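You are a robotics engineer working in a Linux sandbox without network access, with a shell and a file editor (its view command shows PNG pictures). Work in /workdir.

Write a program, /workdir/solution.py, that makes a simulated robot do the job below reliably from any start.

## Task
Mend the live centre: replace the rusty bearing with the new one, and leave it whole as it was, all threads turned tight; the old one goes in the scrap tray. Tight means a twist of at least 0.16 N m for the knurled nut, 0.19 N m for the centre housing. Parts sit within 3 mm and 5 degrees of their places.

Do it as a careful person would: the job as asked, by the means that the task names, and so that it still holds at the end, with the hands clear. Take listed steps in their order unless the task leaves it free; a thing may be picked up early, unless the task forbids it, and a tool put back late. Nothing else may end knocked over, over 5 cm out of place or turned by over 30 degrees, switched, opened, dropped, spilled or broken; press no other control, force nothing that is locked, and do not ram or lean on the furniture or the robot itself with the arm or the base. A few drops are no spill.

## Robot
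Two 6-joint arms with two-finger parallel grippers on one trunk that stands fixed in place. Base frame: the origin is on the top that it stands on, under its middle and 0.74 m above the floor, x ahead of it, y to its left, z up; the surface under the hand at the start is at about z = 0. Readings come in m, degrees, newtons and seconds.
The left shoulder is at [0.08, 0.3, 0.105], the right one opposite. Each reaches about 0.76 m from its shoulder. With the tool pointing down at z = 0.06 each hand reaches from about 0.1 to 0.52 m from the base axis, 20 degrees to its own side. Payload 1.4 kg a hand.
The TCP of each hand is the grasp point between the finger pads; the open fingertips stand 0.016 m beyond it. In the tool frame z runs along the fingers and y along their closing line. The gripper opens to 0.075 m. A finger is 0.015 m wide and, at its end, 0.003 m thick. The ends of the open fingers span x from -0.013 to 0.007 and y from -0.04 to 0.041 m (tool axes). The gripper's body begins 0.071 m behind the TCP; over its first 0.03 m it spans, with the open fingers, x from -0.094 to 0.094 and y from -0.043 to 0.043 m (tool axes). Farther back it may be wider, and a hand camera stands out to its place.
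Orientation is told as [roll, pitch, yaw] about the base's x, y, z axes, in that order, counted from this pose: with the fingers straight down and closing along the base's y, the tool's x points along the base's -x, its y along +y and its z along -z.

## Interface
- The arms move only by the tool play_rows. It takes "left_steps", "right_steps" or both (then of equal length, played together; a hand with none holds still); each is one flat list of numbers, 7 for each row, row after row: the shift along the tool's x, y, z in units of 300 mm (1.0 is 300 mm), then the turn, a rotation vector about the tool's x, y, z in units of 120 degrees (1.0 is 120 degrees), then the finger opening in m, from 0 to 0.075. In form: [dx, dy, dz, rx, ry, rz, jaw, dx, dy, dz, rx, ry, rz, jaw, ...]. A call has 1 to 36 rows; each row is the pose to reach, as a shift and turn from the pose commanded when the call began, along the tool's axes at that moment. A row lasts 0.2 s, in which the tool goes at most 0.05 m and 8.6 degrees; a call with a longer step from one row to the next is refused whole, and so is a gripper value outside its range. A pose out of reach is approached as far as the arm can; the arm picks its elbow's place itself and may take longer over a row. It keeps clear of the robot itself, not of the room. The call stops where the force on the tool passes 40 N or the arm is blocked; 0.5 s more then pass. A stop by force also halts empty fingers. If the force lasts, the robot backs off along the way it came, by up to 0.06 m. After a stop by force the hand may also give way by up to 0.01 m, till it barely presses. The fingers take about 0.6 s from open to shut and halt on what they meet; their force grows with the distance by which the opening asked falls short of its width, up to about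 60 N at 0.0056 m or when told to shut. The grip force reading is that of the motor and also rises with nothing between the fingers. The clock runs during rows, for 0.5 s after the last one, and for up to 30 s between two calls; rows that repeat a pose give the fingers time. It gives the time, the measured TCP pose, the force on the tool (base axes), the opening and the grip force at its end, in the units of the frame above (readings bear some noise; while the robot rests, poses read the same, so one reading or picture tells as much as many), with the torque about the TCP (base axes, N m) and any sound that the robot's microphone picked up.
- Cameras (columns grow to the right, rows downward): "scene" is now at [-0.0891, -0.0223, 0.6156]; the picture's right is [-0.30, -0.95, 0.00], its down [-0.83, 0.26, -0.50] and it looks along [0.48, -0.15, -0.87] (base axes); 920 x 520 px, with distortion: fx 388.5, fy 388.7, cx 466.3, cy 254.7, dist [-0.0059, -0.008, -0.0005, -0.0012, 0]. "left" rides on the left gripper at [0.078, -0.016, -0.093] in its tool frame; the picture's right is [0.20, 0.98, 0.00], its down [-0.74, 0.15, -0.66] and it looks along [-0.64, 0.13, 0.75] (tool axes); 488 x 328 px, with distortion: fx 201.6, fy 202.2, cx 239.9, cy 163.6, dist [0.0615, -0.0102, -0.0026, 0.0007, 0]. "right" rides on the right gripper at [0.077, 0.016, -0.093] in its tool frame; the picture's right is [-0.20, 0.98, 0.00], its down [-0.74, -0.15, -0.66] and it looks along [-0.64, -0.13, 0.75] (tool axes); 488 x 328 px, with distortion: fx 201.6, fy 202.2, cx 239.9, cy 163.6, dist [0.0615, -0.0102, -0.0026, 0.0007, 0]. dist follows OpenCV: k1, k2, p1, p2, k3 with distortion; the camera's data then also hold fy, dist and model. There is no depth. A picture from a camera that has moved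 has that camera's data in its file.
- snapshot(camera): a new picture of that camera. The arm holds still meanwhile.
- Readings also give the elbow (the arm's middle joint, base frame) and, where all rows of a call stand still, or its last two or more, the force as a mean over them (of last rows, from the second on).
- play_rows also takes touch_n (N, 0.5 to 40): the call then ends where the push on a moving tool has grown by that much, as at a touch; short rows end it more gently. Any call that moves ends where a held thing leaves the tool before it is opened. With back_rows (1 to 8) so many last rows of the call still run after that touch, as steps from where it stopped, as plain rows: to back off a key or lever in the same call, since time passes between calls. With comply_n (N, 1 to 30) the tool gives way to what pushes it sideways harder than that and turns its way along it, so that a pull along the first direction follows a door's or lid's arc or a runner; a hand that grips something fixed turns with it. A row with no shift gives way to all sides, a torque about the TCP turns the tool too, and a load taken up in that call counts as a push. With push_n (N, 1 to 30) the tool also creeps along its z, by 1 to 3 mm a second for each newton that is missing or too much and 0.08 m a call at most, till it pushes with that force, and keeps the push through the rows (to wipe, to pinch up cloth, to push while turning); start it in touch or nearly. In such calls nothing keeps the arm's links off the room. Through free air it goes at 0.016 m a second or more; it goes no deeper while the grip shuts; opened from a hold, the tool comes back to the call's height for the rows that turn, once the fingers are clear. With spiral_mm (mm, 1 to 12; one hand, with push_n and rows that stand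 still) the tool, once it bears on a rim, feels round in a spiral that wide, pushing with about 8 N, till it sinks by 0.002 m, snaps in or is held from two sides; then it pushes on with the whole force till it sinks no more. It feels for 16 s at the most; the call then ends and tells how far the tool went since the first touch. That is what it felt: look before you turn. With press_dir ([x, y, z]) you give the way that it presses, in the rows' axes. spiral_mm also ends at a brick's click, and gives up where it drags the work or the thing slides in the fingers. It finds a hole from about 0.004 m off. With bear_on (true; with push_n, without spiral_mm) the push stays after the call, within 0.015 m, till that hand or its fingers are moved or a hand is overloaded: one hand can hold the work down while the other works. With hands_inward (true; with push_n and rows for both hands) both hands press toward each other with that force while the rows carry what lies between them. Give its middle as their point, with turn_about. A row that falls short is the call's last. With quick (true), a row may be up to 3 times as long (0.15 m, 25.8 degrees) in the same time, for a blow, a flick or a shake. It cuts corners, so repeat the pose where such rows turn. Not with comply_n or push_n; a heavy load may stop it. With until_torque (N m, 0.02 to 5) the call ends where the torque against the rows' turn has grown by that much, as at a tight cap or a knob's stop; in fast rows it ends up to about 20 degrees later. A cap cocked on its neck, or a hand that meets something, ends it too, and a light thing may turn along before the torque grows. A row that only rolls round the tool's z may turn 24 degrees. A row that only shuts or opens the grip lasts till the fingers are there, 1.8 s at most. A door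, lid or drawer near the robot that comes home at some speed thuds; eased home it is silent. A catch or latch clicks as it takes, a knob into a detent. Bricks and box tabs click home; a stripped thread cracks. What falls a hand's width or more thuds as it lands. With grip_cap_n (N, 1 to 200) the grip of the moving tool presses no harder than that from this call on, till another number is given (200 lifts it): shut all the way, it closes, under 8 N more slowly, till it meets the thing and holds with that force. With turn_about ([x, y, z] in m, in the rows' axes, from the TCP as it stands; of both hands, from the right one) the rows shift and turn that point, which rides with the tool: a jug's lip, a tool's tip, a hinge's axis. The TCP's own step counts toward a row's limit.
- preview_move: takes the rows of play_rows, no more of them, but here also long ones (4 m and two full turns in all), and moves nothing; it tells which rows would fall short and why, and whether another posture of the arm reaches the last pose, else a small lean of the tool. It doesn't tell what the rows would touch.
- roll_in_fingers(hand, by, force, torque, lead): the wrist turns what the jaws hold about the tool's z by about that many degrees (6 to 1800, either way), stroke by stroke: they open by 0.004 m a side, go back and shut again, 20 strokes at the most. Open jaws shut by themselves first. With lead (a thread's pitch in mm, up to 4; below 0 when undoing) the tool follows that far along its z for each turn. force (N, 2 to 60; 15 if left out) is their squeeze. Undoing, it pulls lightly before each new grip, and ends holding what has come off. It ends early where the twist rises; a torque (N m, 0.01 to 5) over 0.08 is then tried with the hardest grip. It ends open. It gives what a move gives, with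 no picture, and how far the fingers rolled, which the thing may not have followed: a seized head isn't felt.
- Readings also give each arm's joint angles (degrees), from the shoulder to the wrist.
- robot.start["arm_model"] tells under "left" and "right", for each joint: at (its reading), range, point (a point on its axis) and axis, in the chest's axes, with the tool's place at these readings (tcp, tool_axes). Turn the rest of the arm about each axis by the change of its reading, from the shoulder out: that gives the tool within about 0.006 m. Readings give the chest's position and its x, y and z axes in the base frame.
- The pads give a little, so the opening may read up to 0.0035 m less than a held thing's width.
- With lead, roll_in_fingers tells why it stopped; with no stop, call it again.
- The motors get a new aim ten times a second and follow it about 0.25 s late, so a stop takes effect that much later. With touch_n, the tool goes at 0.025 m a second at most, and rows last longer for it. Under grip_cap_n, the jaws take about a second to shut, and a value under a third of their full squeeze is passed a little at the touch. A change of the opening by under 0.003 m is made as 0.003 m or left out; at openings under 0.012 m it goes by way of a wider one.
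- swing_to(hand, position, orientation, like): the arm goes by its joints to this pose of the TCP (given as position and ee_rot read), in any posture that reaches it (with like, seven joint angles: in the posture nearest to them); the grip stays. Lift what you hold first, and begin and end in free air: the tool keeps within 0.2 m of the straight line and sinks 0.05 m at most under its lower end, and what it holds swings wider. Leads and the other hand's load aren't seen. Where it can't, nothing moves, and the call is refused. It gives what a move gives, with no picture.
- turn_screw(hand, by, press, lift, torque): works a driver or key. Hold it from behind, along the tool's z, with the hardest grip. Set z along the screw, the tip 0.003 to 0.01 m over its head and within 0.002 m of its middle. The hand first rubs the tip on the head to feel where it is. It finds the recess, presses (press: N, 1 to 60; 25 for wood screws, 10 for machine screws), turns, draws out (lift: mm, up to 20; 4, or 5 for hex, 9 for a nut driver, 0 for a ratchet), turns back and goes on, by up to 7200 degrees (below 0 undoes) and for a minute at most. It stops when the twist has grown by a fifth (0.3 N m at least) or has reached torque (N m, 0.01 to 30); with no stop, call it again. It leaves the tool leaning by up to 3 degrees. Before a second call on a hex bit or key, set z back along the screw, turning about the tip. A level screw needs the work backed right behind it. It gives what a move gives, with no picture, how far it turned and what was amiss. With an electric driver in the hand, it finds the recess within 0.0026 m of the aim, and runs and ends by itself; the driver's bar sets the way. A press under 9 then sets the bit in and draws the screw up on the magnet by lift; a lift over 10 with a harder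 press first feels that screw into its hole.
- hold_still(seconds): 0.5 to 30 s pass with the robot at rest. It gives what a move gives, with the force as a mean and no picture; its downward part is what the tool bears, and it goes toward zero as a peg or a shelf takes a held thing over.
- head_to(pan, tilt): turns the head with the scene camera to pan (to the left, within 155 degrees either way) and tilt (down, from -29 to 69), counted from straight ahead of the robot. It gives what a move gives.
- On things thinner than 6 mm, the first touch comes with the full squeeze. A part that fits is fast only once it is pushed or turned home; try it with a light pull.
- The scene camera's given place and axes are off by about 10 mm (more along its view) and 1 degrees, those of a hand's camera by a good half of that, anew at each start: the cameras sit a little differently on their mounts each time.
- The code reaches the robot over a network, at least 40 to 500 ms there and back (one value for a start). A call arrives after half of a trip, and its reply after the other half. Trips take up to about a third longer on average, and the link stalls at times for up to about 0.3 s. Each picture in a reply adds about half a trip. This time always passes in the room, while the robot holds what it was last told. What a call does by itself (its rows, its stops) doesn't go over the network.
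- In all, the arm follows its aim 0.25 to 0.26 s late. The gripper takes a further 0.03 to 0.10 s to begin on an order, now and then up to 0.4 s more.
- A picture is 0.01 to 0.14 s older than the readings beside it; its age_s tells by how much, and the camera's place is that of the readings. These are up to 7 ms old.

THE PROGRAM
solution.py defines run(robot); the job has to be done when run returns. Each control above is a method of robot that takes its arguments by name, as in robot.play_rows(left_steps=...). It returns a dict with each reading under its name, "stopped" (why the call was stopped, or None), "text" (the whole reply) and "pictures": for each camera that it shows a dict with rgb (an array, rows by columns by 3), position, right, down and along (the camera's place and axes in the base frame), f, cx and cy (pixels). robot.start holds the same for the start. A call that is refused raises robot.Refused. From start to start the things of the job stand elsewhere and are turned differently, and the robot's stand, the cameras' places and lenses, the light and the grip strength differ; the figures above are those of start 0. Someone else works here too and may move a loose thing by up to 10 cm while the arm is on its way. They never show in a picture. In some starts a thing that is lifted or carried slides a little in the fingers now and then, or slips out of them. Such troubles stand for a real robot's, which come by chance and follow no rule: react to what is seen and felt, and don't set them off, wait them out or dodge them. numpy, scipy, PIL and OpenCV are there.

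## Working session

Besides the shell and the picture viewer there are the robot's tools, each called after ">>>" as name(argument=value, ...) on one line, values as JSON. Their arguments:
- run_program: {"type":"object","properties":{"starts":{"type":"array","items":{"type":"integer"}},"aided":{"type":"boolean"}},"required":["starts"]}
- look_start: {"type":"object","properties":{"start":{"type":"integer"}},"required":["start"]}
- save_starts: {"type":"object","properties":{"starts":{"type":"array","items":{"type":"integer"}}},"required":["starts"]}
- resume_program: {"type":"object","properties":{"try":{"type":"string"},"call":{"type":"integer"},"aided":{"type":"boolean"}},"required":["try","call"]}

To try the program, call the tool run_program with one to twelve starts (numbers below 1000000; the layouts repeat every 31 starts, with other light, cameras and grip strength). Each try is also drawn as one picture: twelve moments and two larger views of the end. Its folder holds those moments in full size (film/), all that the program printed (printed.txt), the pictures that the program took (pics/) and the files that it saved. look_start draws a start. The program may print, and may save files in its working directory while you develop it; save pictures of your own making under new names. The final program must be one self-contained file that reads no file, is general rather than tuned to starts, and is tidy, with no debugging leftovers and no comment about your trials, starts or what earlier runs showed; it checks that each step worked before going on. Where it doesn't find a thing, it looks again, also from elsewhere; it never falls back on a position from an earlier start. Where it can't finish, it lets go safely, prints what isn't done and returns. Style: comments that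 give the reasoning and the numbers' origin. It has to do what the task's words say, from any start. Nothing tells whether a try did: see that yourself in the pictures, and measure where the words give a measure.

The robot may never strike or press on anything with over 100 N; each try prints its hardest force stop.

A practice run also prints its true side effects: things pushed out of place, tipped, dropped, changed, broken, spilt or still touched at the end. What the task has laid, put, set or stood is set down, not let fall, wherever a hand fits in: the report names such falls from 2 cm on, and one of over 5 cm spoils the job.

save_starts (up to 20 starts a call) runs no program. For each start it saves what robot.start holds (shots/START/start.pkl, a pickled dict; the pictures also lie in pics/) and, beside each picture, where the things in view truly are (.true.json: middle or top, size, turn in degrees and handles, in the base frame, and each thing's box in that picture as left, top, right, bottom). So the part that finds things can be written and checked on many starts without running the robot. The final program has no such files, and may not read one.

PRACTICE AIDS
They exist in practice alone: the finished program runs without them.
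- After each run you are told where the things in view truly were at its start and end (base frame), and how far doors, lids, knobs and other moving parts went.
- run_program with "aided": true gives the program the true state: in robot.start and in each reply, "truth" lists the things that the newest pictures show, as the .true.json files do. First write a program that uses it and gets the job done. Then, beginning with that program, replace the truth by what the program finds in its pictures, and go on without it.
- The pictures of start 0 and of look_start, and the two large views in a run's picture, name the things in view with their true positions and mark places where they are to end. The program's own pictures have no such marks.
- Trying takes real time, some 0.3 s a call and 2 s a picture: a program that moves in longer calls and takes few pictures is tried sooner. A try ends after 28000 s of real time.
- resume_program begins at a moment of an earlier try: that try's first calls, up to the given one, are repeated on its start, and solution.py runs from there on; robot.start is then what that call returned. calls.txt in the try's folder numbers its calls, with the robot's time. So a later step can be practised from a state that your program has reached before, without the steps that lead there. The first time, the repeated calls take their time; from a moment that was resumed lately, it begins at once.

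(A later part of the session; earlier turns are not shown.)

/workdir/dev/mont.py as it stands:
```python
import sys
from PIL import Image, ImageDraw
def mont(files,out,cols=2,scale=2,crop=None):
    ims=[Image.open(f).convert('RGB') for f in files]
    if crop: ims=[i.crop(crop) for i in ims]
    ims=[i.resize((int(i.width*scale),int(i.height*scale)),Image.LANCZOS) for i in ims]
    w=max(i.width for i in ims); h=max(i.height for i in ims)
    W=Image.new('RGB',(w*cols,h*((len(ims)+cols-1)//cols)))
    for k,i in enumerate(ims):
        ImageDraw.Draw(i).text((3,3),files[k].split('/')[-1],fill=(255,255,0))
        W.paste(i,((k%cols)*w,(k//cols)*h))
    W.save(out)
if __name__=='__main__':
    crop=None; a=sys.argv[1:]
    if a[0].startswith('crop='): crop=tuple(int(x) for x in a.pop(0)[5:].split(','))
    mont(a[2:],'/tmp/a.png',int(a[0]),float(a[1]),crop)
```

```bash
cd /workdir; tail -n +170 runs/010_start2/out.txt | grep -v miss | cut -c1-420 | head -120
```

```text
[settle] t=224.0 p=[0.194, -0.1121, 0.1399] e=[-0.7, 1.3, 54.9] F=[2.6, 3.4, 1.7] T=[0.06, -0.01, 0.08] o=0.0498 g=0.0 q=[55.0, 1.8, 99.7, 79.8, 90.7, 0.1] lag=[-0.6, -1.3, 1.4, 0.6, 0.7, 0.6]
[settle] t=225.0 p=[0.195, -0.1108, 0.1392] e=[-0.8, 1.0, 54.8] F=[2.0, 2.5, 0.9] T=[-0.03, 0.09, 0.05] o=0.0498 g=0.0 q=[55.0, 1.8, 99.7, 79.5, 90.8, 0.2] lag=[-0.6, -1.4, 1.4, -1.6, 0.6, 0.5]
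[grip] t=227.2 p=[0.1954, -0.111, 0.1391] e=[-0.8, 0.9, 54.7] F=[0.8, 2.5, 1.3] T=[-0.01, 0.03, 0.04] o=0.0291 g=16.9 q=[54.9, 1.8, 99.7, 79.4, 90.8, 0.2] lag=[-0.5, -1.4, 1.4, -1.5, 0.6, 0.5]
   T: brass sleeve [0.19, -0.11, 0.07] sz0.026 yaw-90.0 tilt0 z[0.063, 0.077]; thrust race [0.19, -0.11, 0.083] sz0.032 yaw-90.0 tilt0 z[0.077, 0.089]; red bearing [0.19, -0.11, 0.102] sz0.032 yaw-90.0 tilt0 z[0.097, 0.106]; green seal [0.19, -0.11, 0.11] sz0.028 yaw-90.0 tilt0 z[0.106, 0.114]; knurled nut [0.19, -0.11, 0.13] sz0.03 yaw80.0 tilt0 z[0.124, 0.136]; rusty bearing [0.19, -0.11, 0.058] sz0.035 yaw-90.0 ti
[move] t=228.4 p=[0.1947, -0.1084, 0.1545] e=[-0.5, 0.2, 55.4] F=[1.1, 0.3, -1.9] T=[0.01, -0.06, -0.07] o=0.0291 g=17.0 q=[55.3, 1.7, 96.2, 82.3, 90.5, -0.1] lag=[0.1, -1.3, -1.0, 1.0, -0.6, -0.9]
TRUTH new bearing [0.187, 0.076, 0.006] sz[0.035, 0.035, 0.011] yaw82.0 tilt0 z[0.0, 0.011]; brass sleeve [0.19, -0.11, 0.07] sz[0.026, 0.026, 0.014] yaw-90.0 tilt0 z[0.063, 0.077]; thrust race [0.19, -0.11, 0.083] sz[0.032, 0.032, 0.012] yaw-90.0 tilt0 z[0.077, 0.089]; red bearing [0.19, -0.11, 0.102] sz[0.032, 0.032, 0.009] yaw-90.0 tilt0 z[0.097, 0.106]; green seal [0.19, -0.11, 0.11] sz[0.028, 0.028, 0.008] yaw-9
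  look 0.81 1.0 [  1.7   2.6 153.2] [-0.2 -0.6 55.6]
   T: knurled nut [0.192, -0.107, 0.144] sz0.03 yaw80.0 tilt1 z[0.138, 0.151]
[move] t=230.1 p=[0.2419, -0.2191, 0.1571] e=[-1.0, 0.7, 24.5] F=[1.6, 1.4, 1.1] T=[0.05, -0.04, -0.08] o=0.0291 g=17.3 q=[24.8, -5.3, 102.5, 83.6, 91.0, 0.3] lag=[-0.6, -1.0, 0.9, 0.8, 0.3, -1.2]
[move] t=231.9 p=[0.2418, -0.2203, 0.0336] e=[-0.8, 0.9, 24.5] F=[-0.9, 0.1, 3.3] T=[-0.04, -0.26, -0.02] o=0.0289 g=15.7 q=[24.4, -1.5, 127.6, 54.8, 90.8, -0.2] lag=[-0.5, 1.2, 1.1, -2.2, -0.8, -1.1]
[move] t=233.7 p=[0.2424, -0.2183, 0.0179] e=[-0.5, 0.6, 25.0] F=[-1.6, -1.2, 4.3] T=[-0.02, -0.44, -0.03] o=0.0289 g=15.4 q=[24.7, 0.0, 130.0, 50.6, 90.5, -0.3] lag=[0.0, 1.6, 1.4, -2.6, -0.7, -1.1]
[grip] t=235.3 p=[0.2424, -0.2188, 0.0182] e=[-0.6, 0.6, 24.9] F=[-1.4, -0.3, 0.4] T=[-0.01, 0.01, 0.03] o=0.0499 g=0.1 q=[24.6, -0.1, 130.0, 50.7, 90.6, -0.3] lag=[0.1, 1.7, 1.4, -2.7, -0.8, -1.1]
[move] t=236.1 p=[0.2485, -0.215, 0.0438] e=[-0.5, -1.1, 25.0] F=[0.8, -1.3, -0.1] T=[0.0, -0.06, 0.03] o=0.0499 g=0.0 q=[24.7, -2.5, 125.7, 55.8, 90.5, -0.3] lag=[0.0, -0.7, -0.8, 1.7, -0.6, 0.8]
TRUTH new bearing [0.187, 0.076, 0.006] sz[0.035, 0.035, 0.011] yaw82.0 tilt0 z[0.0, 0.011]; brass sleeve [0.19, -0.11, 0.07] sz[0.026, 0.026, 0.014] yaw-90.0 tilt0 z[0.063, 0.077]; thrust race [0.19, -0.11, 0.083] sz[0.032, 0.032, 0.012] yaw-90.0 tilt0 z[0.077, 0.089]; red bearing [0.19, -0.11, 0.102] sz[0.032, 0.032, 0.009] yaw-90.0 tilt0 z[0.097, 0.106]; green seal [0.19, -0.11, 0.11] sz[0.028, 0.028, 0.008] yaw-9
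[move] t=237.8 p=[0.2425, -0.2177, 0.151] e=[-0.7, 1.1, 25.1] F=[-2.3, -1.5, -2.0] T=[0.02, -0.03, 0.01] o=0.0499 g=0.1 q=[24.9, -4.8, 103.5, 82.4, 90.7, -0.1] lag=[0.2, 1.0, -1.1, 1.4, 0.4, 1.0]
[move] t=239.4 p=[0.1933, -0.109, 0.1507] e=[0.1, 0.3, 55.3] F=[-1.3, -2.9, -0.9] T=[-0.02, 0.04, -0.04] o=0.0499 g=0.1 q=[55.1, 1.5, 97.3, 81.5, 89.9, -0.2] lag=[0.2, 1.1, -1.0, -1.2, -0.4, -1.2]
[move] t=240.6 p=[0.1922, -0.1105, 0.1244] e=[-0.1, 0.8, 55.6] F=[1.0, 2.3, 1.4] T=[-0.03, 0.08, -0.02] o=0.0499 g=0.1 q=[55.3, 1.3, 103.5, 76.0, 90.1, -0.3] lag=[-0.0, -0.9, 1.1, -1.4, 0.6, -1.1]
TRUTH new bearing [0.187, 0.076, 0.006] sz[0.035, 0.035, 0.011] yaw82.0 tilt0 z[0.0, 0.011]; brass sleeve [0.19, -0.11, 0.07] sz[0.026, 0.026, 0.014] yaw-90.0 tilt0 z[0.063, 0.077]; thrust race [0.19, -0.11, 0.083] sz[0.032, 0.032, 0.012] yaw-90.0 tilt0 z[0.077, 0.089]; red bearing [0.19, -0.11, 0.102] sz[0.032, 0.032, 0.009] yaw-90.0 tilt0 z[0.097, 0.106]; green seal [0.19, -0.11, 0.11] sz[0.028, 0.028, 0.008] yaw-9
  look 0.84 1.0 [ -1.6  -0.9 124. ] [ 0.5  0.5 56. ]
[move] t=241.7 p=[0.1934, -0.1089, 0.1238] e=[-0.4, 0.3, 55.3] F=[2.1, 1.0, 0.6] T=[-0.04, 0.04, 0.03] o=0.0499 g=0.1 q=[55.3, 1.3, 103.5, 75.4, 90.4, 0.0] lag=[0.0, -0.9, 1.2, -1.4, 0.7, 1.0]
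[grip] t=244.0 p=[0.1941, -0.109, 0.1243] e=[-0.6, 0.0, 55.0] F=[1.8, 2.7, 1.7] T=[-0.05, 0.08, 0.04] o=0.0271 g=16.3 q=[55.3, 1.1, 103.6, 75.3, 90.6, 0.3] lag=[0.0, -0.7, 1.1, -1.3, 0.5, 0.7]
   T: brass sleeve [0.19, -0.11, 0.07] sz0.026 yaw-90.0 tilt0 z[0.063, 0.077]; thrust race [0.19, -0.11, 0.083] sz0.032 yaw-90.0 tilt0 z[0.077, 0.089]; red bearing [0.19, -0.11, 0.102] sz0.032 yaw-91.0 tilt0 z[0.097, 0.106]; green seal [0.19, -0.11, 0.11] sz0.028 yaw-91.0 tilt0 z[0.106, 0.114]; knurled nut [0.24, -0.219, 0.006] sz0.03 yaw47.0 tilt0 z[0.0, 0.012]; rusty bearing [0.19, -0.11, 0.058] sz0.035 yaw-90.0 ti
[move] t=245.7 p=[0.192, -0.1119, 0.1561] e=[-0.7, 0.9, 55.4] F=[-1.6, -2.0, -1.9] T=[0.04, -0.03, -0.02] o=0.0271 g=15.8 q=[55.4, 1.5, 96.2, 83.2, 90.7, 0.0] lag=[-0.0, 1.2, -1.0, 0.8, 0.4, -1.0]
TRUTH new bearing [0.187, 0.076, 0.006] sz[0.035, 0.035, 0.011] yaw82.0 tilt0 z[0.0, 0.011]; brass sleeve [0.19, -0.11, 0.07] sz[0.026, 0.026, 0.014] yaw-90.0 tilt0 z[0.063, 0.077]; thrust race [0.19, -0.11, 0.083] sz[0.032, 0.032, 0.012] yaw-90.0 tilt0 z[0.077, 0.089]; red bearing [0.19, -0.11, 0.102] sz[0.032, 0.032, 0.009] yaw-91.0 tilt0 z[0.097, 0.106]; green seal [0.188, -0.111, 0.142] sz[0.028, 0.028, 0.008] ya
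  look 0.8 1.0 [ -1.2  -0.8 155.6] [-0.1 -0.  55.6]
   T: green seal [0.188, -0.111, 0.142] sz0.028 yaw-91.0 tilt1 z[0.138, 0.146]
[move] t=248.0 p=[0.2603, -0.266, 0.1587] e=[-1.5, 0.5, 9.9] F=[-2.9, 0.0, -1.6] T=[-0.01, 0.05, -0.02] o=0.0271 g=16.4 q=[10.7, -4.6, 101.4, 83.7, 91.5, 0.8] lag=[-0.9, 0.7, -0.6, -1.7, 0.2, -1.4]
[move] t=249.8 p=[0.2558, -0.2697, 0.0355] e=[-1.3, 0.8, 9.8] F=[-2.4, -0.1, 4.2] T=[-0.1, -0.3, -0.04] o=0.0271 g=16.4 q=[9.9, -1.8, 127.4, 55.2, 91.3, 0.1] lag=[-0.8, 1.2, 1.2, -2.6, -0.7, -1.4]
[move] t=251.8 p=[0.2582, -0.2709, 0.0165] e=[-1.2, 0.5, 9.8] F=[-0.9, 0.7, 4.0] T=[-0.06, -0.22, -0.04] o=0.0271 g=16.1 q=[9.4, 0.1, 130.2, 50.2, 91.2, -0.4] lag=[-0.5, 1.3, 1.2, -2.3, -0.8, -1.1]
[grip] t=253.2 p=[0.2577, -0.2709, 0.0169] e=[-1.3, 0.6, 9.9] F=[0.4, 0.2, -0.6] T=[0.0, -0.02, 0.0] o=0.05 g=0.0 q=[9.5, 0.0, 130.2, 50.3, 91.3, -0.3] lag=[-0.6, 1.4, 1.2, -2.4, -0.9, -1.2]
[move] t=254.0 p=[0.2622, -0.2673, 0.0421] e=[-1.1, -0.7, 10.0] F=[0.4, -0.4, -1.5] T=[-0.01, -0.03, 0.05] o=0.05 g=0.1 q=[10.0, -2.5, 126.2, 55.6, 91.1, 0.0] lag=[-0.0, -0.7, -1.1, 2.1, -0.7, 0.9]
TRUTH new bearing [0.187, 0.076, 0.006] sz[0.035, 0.035, 0.011] yaw82.0 tilt0 z[0.0, 0.011]; brass sleeve [0.19, -0.11, 0.07] sz[0.026, 0.026, 0.014] yaw-90.0 tilt0 z[0.063, 0.077]; thrust race [0.19, -0.11, 0.083] sz[0.032, 0.032, 0.012] yaw-90.0 tilt0 z[0.077, 0.089]; red bearing [0.19, -0.11, 0.102] sz[0.032, 0.032, 0.009] yaw-91.0 tilt0 z[0.097, 0.106]; green seal [0.255, -0.27, 0.004] sz[0.028, 0.028, 0.008] yaw
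[move] t=255.7 p=[0.2574, -0.2656, 0.1533] e=[-1.1, 0.7, 9.7] F=[-1.6, -1.6, -1.4] T=[-0.03, -0.07, 0.04] o=0.05 g=0.0 q=[10.6, -5.1, 103.2, 82.7, 91.1, 0.9] lag=[-0.3, 1.1, -1.1, 1.3, -0.7, 0.5]
[move] t=257.7 p=[0.1961, -0.109, 0.1505] e=[-0.3, 0.4, 55.3] F=[-1.7, -2.5, -1.5] T=[-0.03, 0.02, -0.03] o=0.05 g=0.1 q=[54.8, 1.9, 97.0, 81.5, 90.3, -0.5] lag=[0.3, 0.8, -0.7, -1.4, -0.3, -1.0]
[move] t=258.9 p=[0.1927, -0.1133, 0.113] e=[-0.5, 1.6, 55.2] F=[2.4, 2.2, 1.6] T=[-0.03, 0.04, 0.02] o=0.05 g=0.1 q=[55.0, 1.7, 105.9, 73.9, 90.5, -0.3] lag=[0.1, -1.0, 0.9, -1.5, 0.5, 0.7]
TRUTH new bearing [0.187, 0.076, 0.006] sz[0.035, 0.035, 0.011] yaw82.0 tilt0 z[0.0, 0.011]; brass sleeve [0.19, -0.11, 0.07] sz[0.026, 0.026, 0.014] yaw-90.0 tilt0 z[0.063, 0.077]; thrust race [0.19, -0.11, 0.083] sz[0.032, 0.032, 0.012] yaw-90.0 tilt0 z[0.077, 0.089]; red bearing [0.19, -0.11, 0.102] sz[0.032, 0.032, 0.009] yaw-91.0 tilt0 z[0.097, 0.106]; green seal [0.255, -0.27, 0.004] sz[0.028, 0.028, 0.008] yaw
  look 0.84 1.0 [ -0.8  -4.1 112.6] [ 0.1  1.3 55.7]
[move] t=259.8 p=[0.1924, -0.1093, 0.1127] e=[-0.5, 0.8, 55.3] F=[1.4, -0.2, -1.7] T=[-0.02, 0.04, 0.03] o=0.05 g=0.0 q=[55.5, 1.7, 105.8, 73.3, 90.5, 0.2] lag=[-0.1, -1.3, -1.0, -1.5, 0.6, 0.8]
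[settle] t=260.8 p=[0.194, -0.1091, 0.1137] e=[-0.5, 0.3, 54.7] F=[0.0, 0.2, -0.5] T=[-0.01, 0.05, 0.04] o=0.05 g=0.0 q=[55.2, 1.5, 105.8, 73.1, 90.5, 0.5] lag=[-0.5, -1.3, -1.1, -1.3, 0.6, 0.5]
[settle] t=261.8 p=[0.1914, -0.1113, 0.1165] e=[-0.5, 0.9, 55.1] F=[-0.1, 0.2, -1.8] T=[0.05, 0.01, 0.01] o=0.05 g=0.1 q=[55.4, 1.3, 105.5, 74.2, 90.5, 0.3] lag=[-0.0, -1.2, -0.9, 0.7, 0.7, -1.2]
[grip] t=263.9 p=[0.1922, -0.1116, 0.1179] e=[-0.8, 0.9, 55.2] F=[0.8, 0.6, 0.2] T=[0.04, -0.01, -0.01] o=0.0311 g=15.9 q=[55.5, 1.3, 105.1, 74.5, 90.8, 0.2] lag=[-0.1, -1.2, -0.5, 0.4, 0.4, -1.1]
   T: brass sleeve [0.19, -0.11, 0.07] sz0.026 yaw-90.0 tilt0 z[0.063, 0.077]; thrust race [0.19, -0.11, 0.083] sz0.032 yaw-90.0 tilt0 z[0.077, 0.089]; red bearing [0.19, -0.11, 0.102] sz0.032 yaw-90.0 tilt0 z[0.097, 0.106]; green seal [0.255, -0.27, 0.004] sz0.028 yaw-136.0 tilt0 z[0.0, 0.008]; knurled nut [0.24, -0.219, 0.006] sz0.03 yaw47.0 tilt0 z[0.0, 0.012]; rusty bearing [0.19, -0.11, 0.058] sz0.035 yaw-90.0 t
[move] t=265.6 p=[0.1935, -0.1093, 0.1559] e=[-0.7, 0.1, 55.1] F=[-1.3, -3.2, -2.3] T=[0.05, -0.06, 0.03] o=0.0311 g=15.7 q=[55.4, 1.4, 96.2, 82.5, 90.7, 0.3] lag=[-0.0, 1.1, -1.0, 1.0, -0.5, 0.7]
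TRUTH new bearing [0.187, 0.076, 0.006] sz[0.035, 0.035, 0.011] yaw82.0 tilt0 z[0.0, 0.011]; brass sleeve [0.19, -0.11, 0.07] sz[0.026, 0.026, 0.014] yaw-90.0 tilt0 z[0.063, 0.077]; thrust race [0.19, -0.11, 0.083] sz[0.032, 0.032, 0.012] yaw-90.0 tilt0 z[0.077, 0.089]; black distance ring [0.19, -0.11, 0.093] sz[0.024, 0.024, 0.008] yaw-90.0 tilt0 z[0.089, 0.097]; red bearing [0.191, -0.108, 0.14] sz[0.032, 0.032, 0
  look 0.79 1.0 [  1.    1.7 155.2] [-0.3 -0.8 55.5]
   T: red bearing [0.191, -0.107, 0.14] sz0.032 yaw-90.0 tilt1 z[0.135, 0.145]
[move] t=268.1 p=[0.2609, -0.3214, 0.1592] e=[-1.9, 0.0, -5.1] F=[-2.1, 0.8, -2.7] T=[0.02, 0.06, -0.03] o=0.0311 g=16.1 q=[-4.6, -5.2, 101.8, 83.4, 91.9, 0.4] lag=[-0.7, 0.9, -0.8, -1.4, -0.2, -0.8]
[move] t=269.9 p=[0.2577, -0.3218, 0.0347] e=[-1.3, 0.4, -5.4] F=[-0.3, 0.2, 1.2] T=[0.01, 0.01, -0.03] o=0.0311 g=16.0 q=[-5.3, -2.1, 127.8, 54.7, 91.3, 0.2] lag=[-0.5, 1.2, 1.0, -1.8, -0.8, -0.9]
[move] t=271.7 p=[0.2575, -0.3217, 0.0175] e=[-1.1, 0.4, -5.5] F=[-0.1, 0.9, 3.2] T=[-0.07, 0.05, -0.02] o=0.0311 g=15.7 q=[-5.4, -0.3, 130.4, 50.4, 91.1, 0.1] lag=[-0.4, 1.3, 1.1, -2.1, -0.8, -0.9]
[grip] t=272.7 p=[0.2594, -0.3217, 0.0161] e=[-1.1, 0.1, -5.4] F=[0.7, -0.5, 1.6] T=[0.02, 0.04, 0.0] o=0.05 g=0.0 q=[-5.3, -0.1, 130.5, 49.8, 91.1, 0.1] lag=[-0.5, 1.1, 1.0, -1.5, -0.8, -0.9]
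[move] t=273.5 p=[0.2646, -0.3213, 0.0477] e=[-1.1, -1.9, -5.4] F=[0.4, 0.1, -0.3] T=[-0.05, -0.01, 0.02] o=0.05 g=0.0 q=[-5.1, -3.9, 126.0, 56.0, 91.1, 0.2] lag=[-0.1, 0.0, -0.8, 1.8, -0.8, 0.7]
TRUTH new bearing [0.187, 0.076, 0.006] sz[0.035, 0.035, 0.011] yaw82.0 tilt0 z[0.0, 0.011]; brass sleeve [0.19, -0.11, 0.07] sz[0.026, 0.026, 0.014] yaw-90.0 tilt0 z[0.063, 0.077]; thrust race [0.19, -0.11, 0.083] sz[0.032, 0.032, 0.012] yaw-90.0 tilt0 z[0.077, 0.089]; red bearing [0.257, -0.32, 0.005] sz[0.032, 0.032, 0.009] yaw-151.0 tilt0 z[0.0, 0.009]; green seal [0.255, -0.27, 0.004] sz[0.028, 0.028, 0.008] yaw
[move] t=275.2 p=[0.2579, -0.3198, 0.1531] e=[-1.0, 0.6, -5.4] F=[-2.4, -1.0, -2.4] T=[-0.05, -0.04, 0.01] o=0.05 g=0.0 q=[-5.0, -5.6, 103.6, 82.5, 91.0, 0.4] lag=[0.2, 1.2, -1.2, 1.4, -0.8, 1.0]
[move] t=277.6 p=[0.1912, -0.1088, 0.1495] e=[0.1, 0.7, 54.9] F=[-1.4, -2.5, -2.1] T=[-0.04, 0.01, -0.04] o=0.05 g=0.0 q=[55.4, 1.6, 97.6, 81.5, 89.9, 0.4] lag=[-0.0, 1.2, -1.2, -1.0, -0.2, -1.3]
[move] t=279.0 p=[0.1909, -0.1126, 0.109] e=[0.0, 1.4, 55.4] F=[1.1, 2.0, 0.8] T=[-0.01, 0.04, -0.05] o=0.05 g=0.1 q=[55.1, 1.5, 106.9, 72.9, 90.0, -0.3] lag=[-0.4, -0.6, 1.6, -2.0, 0.5, -0.9]
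TRUTH new bearing [0.187, 0.076, 0.006] sz[0.035, 0.035, 0.011] yaw82.0 tilt0 z[0.0, 0.011]; brass sleeve [0.19, -0.11, 0.07] sz[0.026, 0.026, 0.014] yaw-90.0 tilt0 z[0.063, 0.077]; thrust race [0.19, -0.11, 0.083] sz[0.032, 0.032, 0.012] yaw-90.0 tilt0 z[0.077, 0.089]; black distance ring [0.19, -0.11, 0.093] sz[0.024, 0.024, 0.008] yaw-90.0 tilt0 z[0.089, 0.097]; red bearing [0.257, -0.32, 0.005] sz[0.032, 0.032, 0
  look 0.83 1.0 [ -3.6  -2.4 108.8] [ 0.7  1.  56.1]
[move] t=279.9 p=[0.1926, -0.1104, 0.1073] e=[-0.2, 0.7, 55.1] F=[0.7, 1.3, 0.9] T=[-0.04, 0.07, 0.02] o=0.05 g=0.0 q=[55.1, 1.5, 107.2, 72.0, 90.2, 0.0] lag=[-0.4, -0.6, 1.4, -1.8, 0.8, 1.0]
[settle] t=280.9 p=[0.1942, -0.1098, 0.1061] e=[-0.6, 0.3, 54.7] F=[1.5, 2.3, 1.1] T=[0.0, 0.04, 0.05] o=0.05 g=0.1 q=[55.1, 1.5, 107.4, 71.4, 90.6, 0.5] lag=[-0.5, -0.6, 1.3, -1.6, 0.7, 0.7]
[grip] t=283.1 p=[0.1941, -0.1101, 0.1056] e=[-0.7, 0.3, 54.6] F=[1.6, 2.5, 1.9] T=[-0.02, 0.06, 0.02] o=0.031 g=17.0 q=[55.2, 1.5, 107.5, 71.3, 90.7, 0.5] lag=[-0.6, -0.6, 1.2, -1.5, 0.6, 0.7]
   T: brass sleeve [0.19, -0.11, 0.07] sz0.026 yaw-90.0 tilt0 z[0.063, 0.077]; thrust race [0.19, -0.11, 0.083] sz0.032 yaw-90.0 tilt0 z[0.077, 0.089]; red bearing [0.257, -0.32, 0.005] sz0.032 yaw-151.0 tilt0 z[0.0, 0.009]; green seal [0.255, -0.27, 0.004] sz0.028 yaw-136.0 tilt0 z[0.0, 0.008]; knurled nut [0.24, -0.219, 0.006] sz0.03 yaw47.0 tilt0 z[0.0, 0.012]; rusty bearing [0.19, -0.11, 0.058] sz0.035 yaw-90.0 t
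[move] t=284.9 p=[0.194, -0.1119, 0.1532] e=[-0.8, 1.2, 54.8] F=[-1.9, -3.3, -2.7] T=[0.06, -0.01, -0.01] o=0.031 g=17.5 q=[55.0, 1.8, 96.5, 82.8, 90.8, 0.2] lag=[-0.4, 1.0, -1.3, 1.3, 0.5, -0.9]
TRUTH new bearing [0.187, 0.076, 0.006] sz[0.035, 0.035, 0.011] yaw82.0 tilt0 z[0.0, 0.011]; brass sleeve [0.19, -0.11, 0.07] sz[0.026, 0.026, 0.014] yaw-90.0 tilt0 z[0.063, 0.077]; thrust race [0.189, -0.111, 0.13] sz[0.032, 0.032, 0.012] yaw-90.0 tilt1 z[0.124, 0.137]; black distance ring [0.189, -0.111, 0.14] sz[0.024, 0.024, 0.008] yaw-90.0 tilt1 z[0.136, 0.145]; red bearing [0.257, -0.32, 0.005] sz[0.032, 0.032,
  look 0.79 1.0 [ 2.000e-01 -1.000e-01  1.526e+02] [-0.2  0.2 55.3]
   T: 
[move] t=287.6 p=[0.0831, -0.1047, 0.1527] e=[-0.4, 2.9, 84.2] F=[0.2, -0.6, -1.0] T=[0.0, 0.02, 0.0] o=0.0 g=0.0 q=[83.7, -4.0, 102.7, 84.2, 90.4, -0.5] lag=[0.0, 0.0, 0.0, 0.0, 0.0, 0.0]
    TEXT: ['heard: thud, thud', 'stopped in row 5 (right hand): the held thing left the tool; the commanded pose is now the measured one']
[move] t=289.4 p=[0.0793, -0.1063, 0.0293] e=[-0.2, 1.6, 84.3] F=[0.0, 0.1, 2.3] T=[-0.07, 0.01, -0.03] o=0.0 g=30.5 q=[84.4, -1.2, 128.6, 54.3, 90.2, 0.1] lag=[-0.3, 1.0, 0.9, -1.6, -0.5, -0.6]
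    TEXT: ['heard: thud']
[move] t=291.2 p=[0.0802, -0.1033, 0.0198] e=[-0.2, 0.7, 84.2] F=[-0.4, -1.3, 11.6] T=[0.14, -0.06, -0.05] o=0.0 g=30.7 q=[84.3, -0.6, 130.1, 51.2, 90.2, 0.1] lag=[-0.8, 2.1, 2.1, -3.1, -0.6, -1.5]
[grip] t=292.8 p=[0.0884, -0.1042, 0.0217] e=[-2.7, 0.7, 84.2] F=[0.9, 0.1, 2.6] T=[0.05, 0.04, -0.01] o=0.0496 g=0.1 q=[84.1, -0.8, 129.8, 51.6, 92.7, -0.1] lag=[-0.6, 2.3, 2.4, -3.5, -3.1, -1.3]
[move] t=293.6 p=[0.0838, -0.1004, 0.0397] e=[-0.5, 1.0, 84.2] F=[-0.4, 0.5, -2.2] T=[0.06, -0.04, -0.07] o=0.0498 g=0.0 q=[83.7, -1.4, 126.0, 56.4, 90.6, -0.5] lag=[-0.2, -1.3, -0.5, 1.8, -1.0, -0.9]
TRUTH new bearing [0.187, 0.076, 0.006] sz[0.035, 0.035, 0.011] yaw82.0 tilt0 z[0.0, 0.011]; brass sleeve [0.19, -0.11, 0.07] sz[0.026, 0.026, 0.014] yaw-90.0 tilt0 z[0.063, 0.077]; thrust race [0.129, -0.123, 0.006] sz[0.032, 0.032, 0.012] yaw-128.0 tilt0 z[0.0, 0.012]; red bearing [0.257, -0.32, 0.005] sz[0.032, 0.032, 0.009] yaw-151.0 tilt0 z[0.0, 0.009]; green seal [0.255, -0.27, 0.004] sz[0.028, 0.028, 0.008] ya
[move] t=295.3 p=[0.0827, -0.1045, 0.1491] e=[0.1, 1.9, 84.7] F=[0.3, -2.3, -1.6] T=[0.05, -0.05, -0.01] o=0.0498 g=0.1 q=[83.6, -4.9, 104.2, 82.6, 89.9, -1.1] lag=[0.2, 0.9, -1.1, 1.5, -0.7, -0.3]
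[move] t=296.9 p=[0.195, -0.1102, 0.148] e=[-0.6, 0.7, 55.5] F=[-1.9, -3.1, -0.2] T=[-0.04, 0.05, 0.01] o=0.0498 g=0.1 q=[55.1, 1.7, 97.7, 81.2, 90.6, -0.4] lag=[-0.3, 0.9, -1.2, -0.7, 0.8, 1.1]
[move] t=298.3 p=[0.1911, -0.1141, 0.0948] e=[-0.7, 1.6, 55.2] F=[-1.3, -0.4, 2.5] T=[-0.01, 0.07, 0.02] o=0.0498 g=0.0 q=[55.3, 1.8, 109.9, 69.9, 90.7, 0.1] lag=[-0.6, 0.9, 1.1, -1.5, 0.7, 0.7]
TRUTH new bearing [0.187, 0.076, 0.006] sz[0.035, 0.035, 0.011] yaw82.0 tilt0 z[0.0, 0.011]; brass sleeve [0.19, -0.11, 0.07] sz[0.026, 0.026, 0.014] yaw-90.0 tilt0 z[0.063, 0.077]; thrust race [0.129, -0.123, 0.006] sz[0.032, 0.032, 0.012] yaw-128.0 tilt0 z[0.0, 0.012]; red bearing [0.257, -0.32, 0.005] sz[0.032, 0.032, 0.009] yaw-151.0 tilt0 z[0.0, 0.009]; green seal [0.255, -0.27, 0.004] sz[0.028, 0.028, 0.008] ya
  look 0.82 0.97 [-3.2 -4.  95. ] [-0.   1.2 56. ]
[move] t=299.2 p=[0.1934, -0.1113, 0.0938] e=[-0.6, 1.0, 55.0] F=[-1.8, -2.1, -0.4] T=[-0.03, 0.01, 0.03] o=0.0498 g=0.0 q=[55.2, 2.1, 109.8, 69.0, 90.6, 0.2] lag=[-0.6, 0.7, -1.0, -1.3, 0.8, 0.9]
[settle] t=300.2 p=[0.1946, -0.1096, 0.0938] e=[-0.7, 0.4, 54.4] F=[-0.4, -0.7, -1.2] T=[-0.04, 0.07, 0.02] o=0.0498 g=0.0 q=[55.1, 2.0, 109.8, 68.7, 90.7, 0.7] lag=[-0.5, -1.2, -1.0, -1.2, 0.7, 0.5]
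[grip] t=302.6 p=[0.1953, -0.1093, 0.094] e=[-0.7, 0.2, 54.3] F=[0.8, 0.7, 0.5] T=[0.0, 0.05, 0.01] o=0.0249 g=16.6 q=[55.0, 1.9, 109.7, 68.5, 90.7, 0.7] lag=[-0.4, -1.1, -0.9, -1.0, 0.7, 0.5]
   T: brass sleeve [0.19, -0.11, 0.07] sz0.026 yaw-90.0 tilt0 z[0.063, 0.077]; thrust race [0.129, -0.123, 0.006] sz0.032 yaw-128.0 tilt0 z[0.0, 0.012]; red bearing [0.257, -0.32, 0.005] sz0.032 yaw-151.0 tilt0 z[0.0, 0.009]; green seal [0.255, -0.27, 0.004] sz0.028 yaw-136.0 tilt0 z[0.0, 0.008]; knurled nut [0.24, -0.219, 0.006] sz0.03 yaw47.0 tilt0 z[0.0, 0.012]; rusty bearing [0.19, -0.11, 0.058] sz0.035 yaw-90.0 
[move] t=304.8 p=[0.193, -0.1118, 0.1543] e=[-0.7, 1.1, 54.9] F=[-1.4, -2.6, -2.8] T=[0.07, -0.02, -0.06] o=0.0249 g=16.5 q=[55.2, 1.7, 96.4, 83.0, 90.7, 0.3] lag=[0.2, 1.0, -1.2, 1.2, 0.7, -0.8]
TRUTH new bearing [0.187, 0.076, 0.006] sz[0.035, 0.035, 0.011] yaw82.0 tilt0 z[0.0, 0.011]; brass sleeve [0.189, -0.112, 0.13] sz[0.026, 0.026, 0.014] yaw-90.0 tilt0 z[0.123, 0.137]; thrust race [0.129, -0.123, 0.006] sz[0.032, 0.032, 0.012] yaw-128.0 tilt0 z[0.0, 0.012]; red bearing [0.257, -0.32, 0.005] sz[0.032, 0.032, 0.009] yaw-151.0 tilt0 z[0.0, 0.009]; green seal [0.255, -0.27, 0.004] sz[0.028, 0.028, 0.008] 
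  look 0.82 0.96 [ -0.4  -0.8 153.3] [-0.2  0.1 55.2]
   T: thrust race [0.129, -0.123, 0.006] sz0.032 yaw-128.0 tilt0 z[0.0, 0.012]
[move] t=306.8 p=[0.1266, -0.0771, 0.1568] e=[0.0, 1.9, 73.4] F=[-0.5, -2.4, -1.3] T=[0.05, -0.02, 0.04] o=0.0 g=9.0 q=[73.4, 2.9, 94.7, 84.2, 90.0, 0.0] lag=[0.0, 0.0, 0.0, 0.0, 0.0, 0.0]
    TEXT: ['stopped in row 4 (right hand): the held thing left the tool; the commanded pose is now the measured one']
[move] t=308.6 p=[0.0875, -0.0467, 0.0343] e=[0.0, -0.8, 84.2] F=[1.3, 1.0, 8.1] T=[0.08, 0.08, -0.02] o=0.0 g=9.5 q=[83.9, 8.7, 116.1, 54.3, 90.0, -0.3] lag=[0.5, 1.6, 1.9, -0.5, -0.0, -1.0]
[move] t=310.5 p=[0.0884, -0.0557, 0.0205] e=[-0.7, 1.5, 84.9] F=[1.8, 2.3, 16.0] T=[0.07, 0.03, -0.08] o=0.0 g=9.4 q=[84.0, 10.2, 118.2, 53.1, 90.7, -0.9] lag=[0.5, 2.2, 2.5, -3.4, -0.8, -0.6]
[grip] t=312.6 p=[0.0945, -0.0561, 0.0231] e=[-1.7, 1.5, 84.7] F=[1.6, 0.8, 0.1] T=[0.0, -0.04, 0.0] o=0.0495 g=0.1 q=[83.4, 10.0, 117.8, 53.6, 91.8, -1.3] lag=[1.1, 2.4, 2.9, -3.9, -1.9, -0.2]
[move] t=313.4 p=[0.0874, -0.0528, 0.0375] e=[-0.3, 1.4, 85.0] F=[0.6, 0.2, -1.7] T=[0.06, -0.04, 0.03] o=0.0495 g=0.1 q=[84.0, 9.3, 115.2, 57.0, 90.3, -1.0] lag=[0.5, -1.8, -1.0, 1.8, -1.1, 1.1]
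TRUTH new bearing [0.187, 0.076, 0.006] sz[0.035, 0.035, 0.011] yaw82.0 tilt0 z[0.0, 0.011]; brass sleeve [0.048, -0.038, 0.007] sz[0.026, 0.026, 0.014] yaw96.0 tilt0 z[0.0, 0.014]; thrust race [0.129, -0.123, 0.006] sz[0.032, 0.032, 0.012] yaw-128.0 tilt0 z[0.0, 0.012]; red bearing [0.257, -0.32, 0.005] sz[0.032, 0.032, 0.009] yaw-151.0 tilt0 z[0.0, 0.009]; green seal [0.255, -0.27, 0.004] sz[0.028, 0.028, 0.008] ya
[move] t=315.1 p=[0.0845, -0.0535, 0.1484] e=[0.4, 1.8, 85.0] F=[-0.4, -3.4, -2.2] T=[0.05, -0.03, 0.07] o=0.0495 g=0.0 q=[84.2, 6.1, 93.2, 82.5, 89.6, -0.8] lag=[0.4, 1.3, -1.3, 1.6, -0.7, 1.2]
[move] t=316.9 p=[0.1945, -0.1109, 0.1491] e=[-0.5, 1.3, 55.1] F=[-2.2, -2.0, -1.8] T=[0.0, 0.05, -0.02] o=0.0495 g=0.1 q=[55.0, 2.2, 97.2, 81.9, 90.5, -0.1] lag=[-0.4, 0.9, -1.2, -0.8, 0.8, -1.0]
[move] t=318.4 p=[0.1905, -0.1159, 0.0808] e=[-0.6, 2.0, 55.6] F=[0.0, 0.4, 1.6] T=[-0.03, 0.07, -0.02] o=0.0495 g=0.1 q=[55.2, 2.3, 112.8, 66.9, 90.6, -0.4] lag=[-0.5, 1.1, 0.9, -1.5, 0.7, -0.9]
TRUTH new bearing [0.187, 0.076, 0.006] sz[0.035, 0.035, 0.011] yaw82.0 tilt0 z[0.0, 0.011]; brass sleeve [0.048, -0.038, 0.007] sz[0.026, 0.026, 0.014] yaw96.0 tilt0 z[0.0, 0.014]; thrust race [0.129, -0.123, 0.006] sz[0.032, 0.032, 0.012] yaw-128.0 tilt0 z[0.0, 0.012]; red bearing [0.257, -0.32, 0.005] sz[0.032, 0.032, 0.009] yaw-151.0 tilt0 z[0.0, 0.009]; green seal [0.255, -0.27, 0.004] sz[0.028, 0.028, 0.008] ya
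  look 0.78 0.96 [-3.6 -5.5 80.8] [ 0.1  1.5 56.2]
[move] t=319.4 p=[0.1942, -0.1118, 0.0793] e=[-0.6, 0.7, 55.0] F=[-2.2, -2.4, -1.1] T=[-0.04, 0.05, 0.05] o=0.0495 g=0.1 q=[54.9, 2.4, 112.7, 65.6, 90.6, 0.0] lag=[-0.2, 1.0, -1.3, -1.0, 0.9, 1.3]
[settle] t=320.4 p=[0.1947, -0.1089, 0.0814] e=[-0.7, 0.0, 54.9] F=[0.5, 0.3, -1.4] T=[-0.02, 0.04, 0.01] o=0.0495 g=0.0 q=[55.2, 2.2, 112.3, 65.5, 90.7, 0.3] lag=[0.5, -1.5, -1.0, -0.9, 0.9, 1.1]
[settle] t=321.4 p=[0.1918, -0.1139, 0.0797] e=[-1.0, 1.6, 55.3] F=[0.2, -0.3, 1.1] T=[0.08, 0.01, 0.0] o=0.0495 g=0.0 q=[55.4, 2.4, 112.8, 66.3, 91.0, 0.1] lag=[0.3, 1.0, 1.0, 1.0, 0.6, -0.9]
[grip] t=323.1 p=[0.1901, -0.1149, 0.0782] e=[-0.8, 2.2, 55.4] F=[-0.1, 0.5, 3.4] T=[0.02, -0.04, -0.04] o=0.0338 g=16.6 q=[55.4, 2.7, 113.0, 66.5, 90.8, 0.1] lag=[0.3, 0.7, 0.8, 0.8, 0.8, -0.9]
   T: brass sleeve [0.048, -0.038, 0.007] sz0.026 yaw96.0 tilt0 z[0.0, 0.014]; thrust race [0.129, -0.123, 0.006] sz0.032 yaw-128.0 tilt0 z[0.0, 0.012]; red bearing [0.257, -0.32, 0.005] sz0.032 yaw-151.0 tilt0 z[0.0, 0.009]; green seal [0.255, -0.27, 0.004] sz0.028 yaw-136.0 tilt0 z[0.0, 0.008]; knurled nut [0.24, -0.219, 0.006] sz0.03 yaw47.0 tilt0 z[0.0, 0.012]; rusty bearing [0.19, -0.11, 0.058] sz0.035 yaw-87.0 
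[move] t=325.5 p=[0.1932, -0.11, 0.1544] e=[-0.7, 0.8, 54.9] F=[-1.4, -2.7, -2.4] T=[0.01, -0.03, 0.03] o=0.0338 g=16.7 q=[55.4, 1.8, 96.2, 82.8, 90.7, 0.5] lag=[0.3, 0.9, -1.1, 1.0, -0.7, 1.0]
TRUTH new bearing [0.187, 0.076, 0.006] sz[0.035, 0.035, 0.011] yaw82.0 tilt0 z[0.0, 0.011]; brass sleeve [0.048, -0.038, 0.007] sz[0.026, 0.026, 0.014] yaw96.0 tilt0 z[0.0, 0.014]; thrust race [0.129, -0.123, 0.006] sz[0.032, 0.032, 0.012] yaw-128.0 tilt0 z[0.0, 0.012]; red bearing [0.257, -0.32, 0.005] sz[0.032, 0.032, 0.009] yaw-151.0 tilt0 z[0.0, 0.009]; green seal [0.255, -0.27, 0.004] sz[0.028, 0.028, 0.008] ya
  look 0.81 0.94 [  0.3   0.8 153.6] [-0.3 -0.2 55.3]
   T: brass sleeve [0.048, -0.038, 0.007] sz0.026 yaw96.0 tilt0 z[0.0, 0.014]
[move] t=327.8 p=[0.0295, -0.1045, 0.1551] e=[0.5, 1.7, 99.0] F=[1.5, -1.6, -1.5] T=[0.05, -0.04, 0.0] o=0.0338 g=15.5 q=[98.6, -4.8, 102.6, 83.9, 89.5, -0.5] lag=[0.8, 0.8, -1.3, 0.8, -0.6, 0.9]
[move] t=328.8 p=[0.0292, -0.1074, 0.1272] e=[0.5, 2.2, 99.0] F=[-0.1, 2.8, 0.1] T=[-0.04, 0.01, 0.03] o=0.0338 g=16.5 q=[98.7, -5.2, 109.5, 77.9, 89.5, -0.3] lag=[1.0, 4.7, 19.7, -24.6, 0.9, 0.8]
    TEXT: ["right hand out of reach, approached as far as the arm can: row 2 (row 2: the arm would meet the robot's body; short by 0.029 m and 2.0 degrees)"]
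[move] t=329.6 p=[0.0295, -0.1028, 0.1667] e=[0.4, 0.7, 99.2] F=[1.1, -3.3, -0.8] T=[0.06, -0.02, 0.04] o=0.0338 g=16.5 q=[98.6, -5.0, 100.0, 85.7, 89.6, -0.6] lag=[1.4, 6.9, 32.1, -37.2, 0.9, -0.7]
    TEXT: ['right hand out of reach, approached as far as the arm can: row 1 (row 1: joint 4 at its end (1 is at the shoulder); short by 0.037 m and 2.0 degrees)']
[grip] t=330.6 p=[0.0301, -0.1068, 0.167] e=[0.5, 1.9, 99.2] F=[1.0, -1.2, -1.1] T=[0.05, -0.04, 0.05] o=0.0498 g=0.1 q=[98.6, -4.7, 100.0, 86.7, 89.6, -0.6] lag=[1.4, 6.6, 32.1, -38.2, 0.9, -0.7]
    TEXT: ['heard: thud']
[move] t=331.4 p=[0.0301, -0.1071, 0.1671] e=[0.5, 2.0, 99.2] F=[0.5, -2.0, -1.4] T=[0.01, -0.03, 0.02] o=0.0498 g=0.1 q=[98.6, -4.7, 100.0, 86.8, 89.6, -0.6] lag=[1.4, 4.0, 27.7, -31.3, 0.9, 1.1]
    TEXT: ['right hand out of reach, approached as far as the arm can: row 1 (row 1: joint 4 at its end (1 is at the shoulder); short by 0.136 m and 2.0 degrees)']
TRUTH new bearing [0.187, 0.076, 0.006] sz[0.035, 0.035, 0.011] yaw82.0 tilt0 z[0.0, 0.011]; brass sleeve [0.048, -0.038, 0.007] sz[0.026, 0.026, 0.014] yaw96.0 tilt0 z[0.0, 0.014]; thrust race [0.129, -0.123, 0.006] sz[0.032, 0.032, 0.012] yaw-128.0 tilt0 z[0.0, 0.012]; black distance ring [-0.379, -0.093, -0.728] sz[0.024, 0.024, 0.008] yaw-94.0 tilt90 z[-0.742, -0.713]; red bearing [0.257, -0.32, 0.005] sz[0.032, 
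[move] t=332.2 p=[0.0301, -0.1071, 0.1672] e=[0.5, 2.0, 99.2] F=[0.5, -1.8, -1.4] T=[0.06, -0.04, 0.07] o=0.0498 g=0.1 q=[98.6, -4.7, 99.9, 86.8, 89.6, -0.6] lag=[1.6, -1.9, 5.2, -5.9, 0.9, 1.1]
    TEXT: ['right hand out of reach, approached as far as the arm can: row 1 (row 1: joint 4 at its end (1 is at the shoulder); short by 0.118 m and 3.0 degrees)']
[move] t=333.1 p=[0.0312, -0.1067, 0.1669] e=[0.5, 2.0, 98.8] F=[-0.4, -0.4, -0.6] T=[0.04, 0.01, 0.0] o=0.0498 g=0.1 q=[98.2, -4.7, 99.9, 86.8, 89.5, -0.6] lag=[-43.5, 8.7, -4.0, -6.9, 1.8, 1.7]
```

```bash
cd /workdir; P=runs/010_start2/pics; python3 dev/mont.py 3 1.3 $P/087_right.png $P/091_right.png $P/093_right.png $P/096_right.png $P/101_right.png $P/187_right.png $P/194_right.png $P/201_right.png $P/205_right.png $P/209_right.png $P/216_right.png $P/220_right.png; cp /tmp/a.png /tmp/a1.png;  python3 dev/mont.py 3 1.3 $P/227_right.png $P/233_right.png $P/238_right.png $P/243_right.png $P/249_right.png $P/254_right.png $P/259_right.png $P/266_right.png $P/270_right.png $P/276_right.png $P/283_right.png; cp /tmp/a.png /tmp/a2.png
```

```text
(no output)
```

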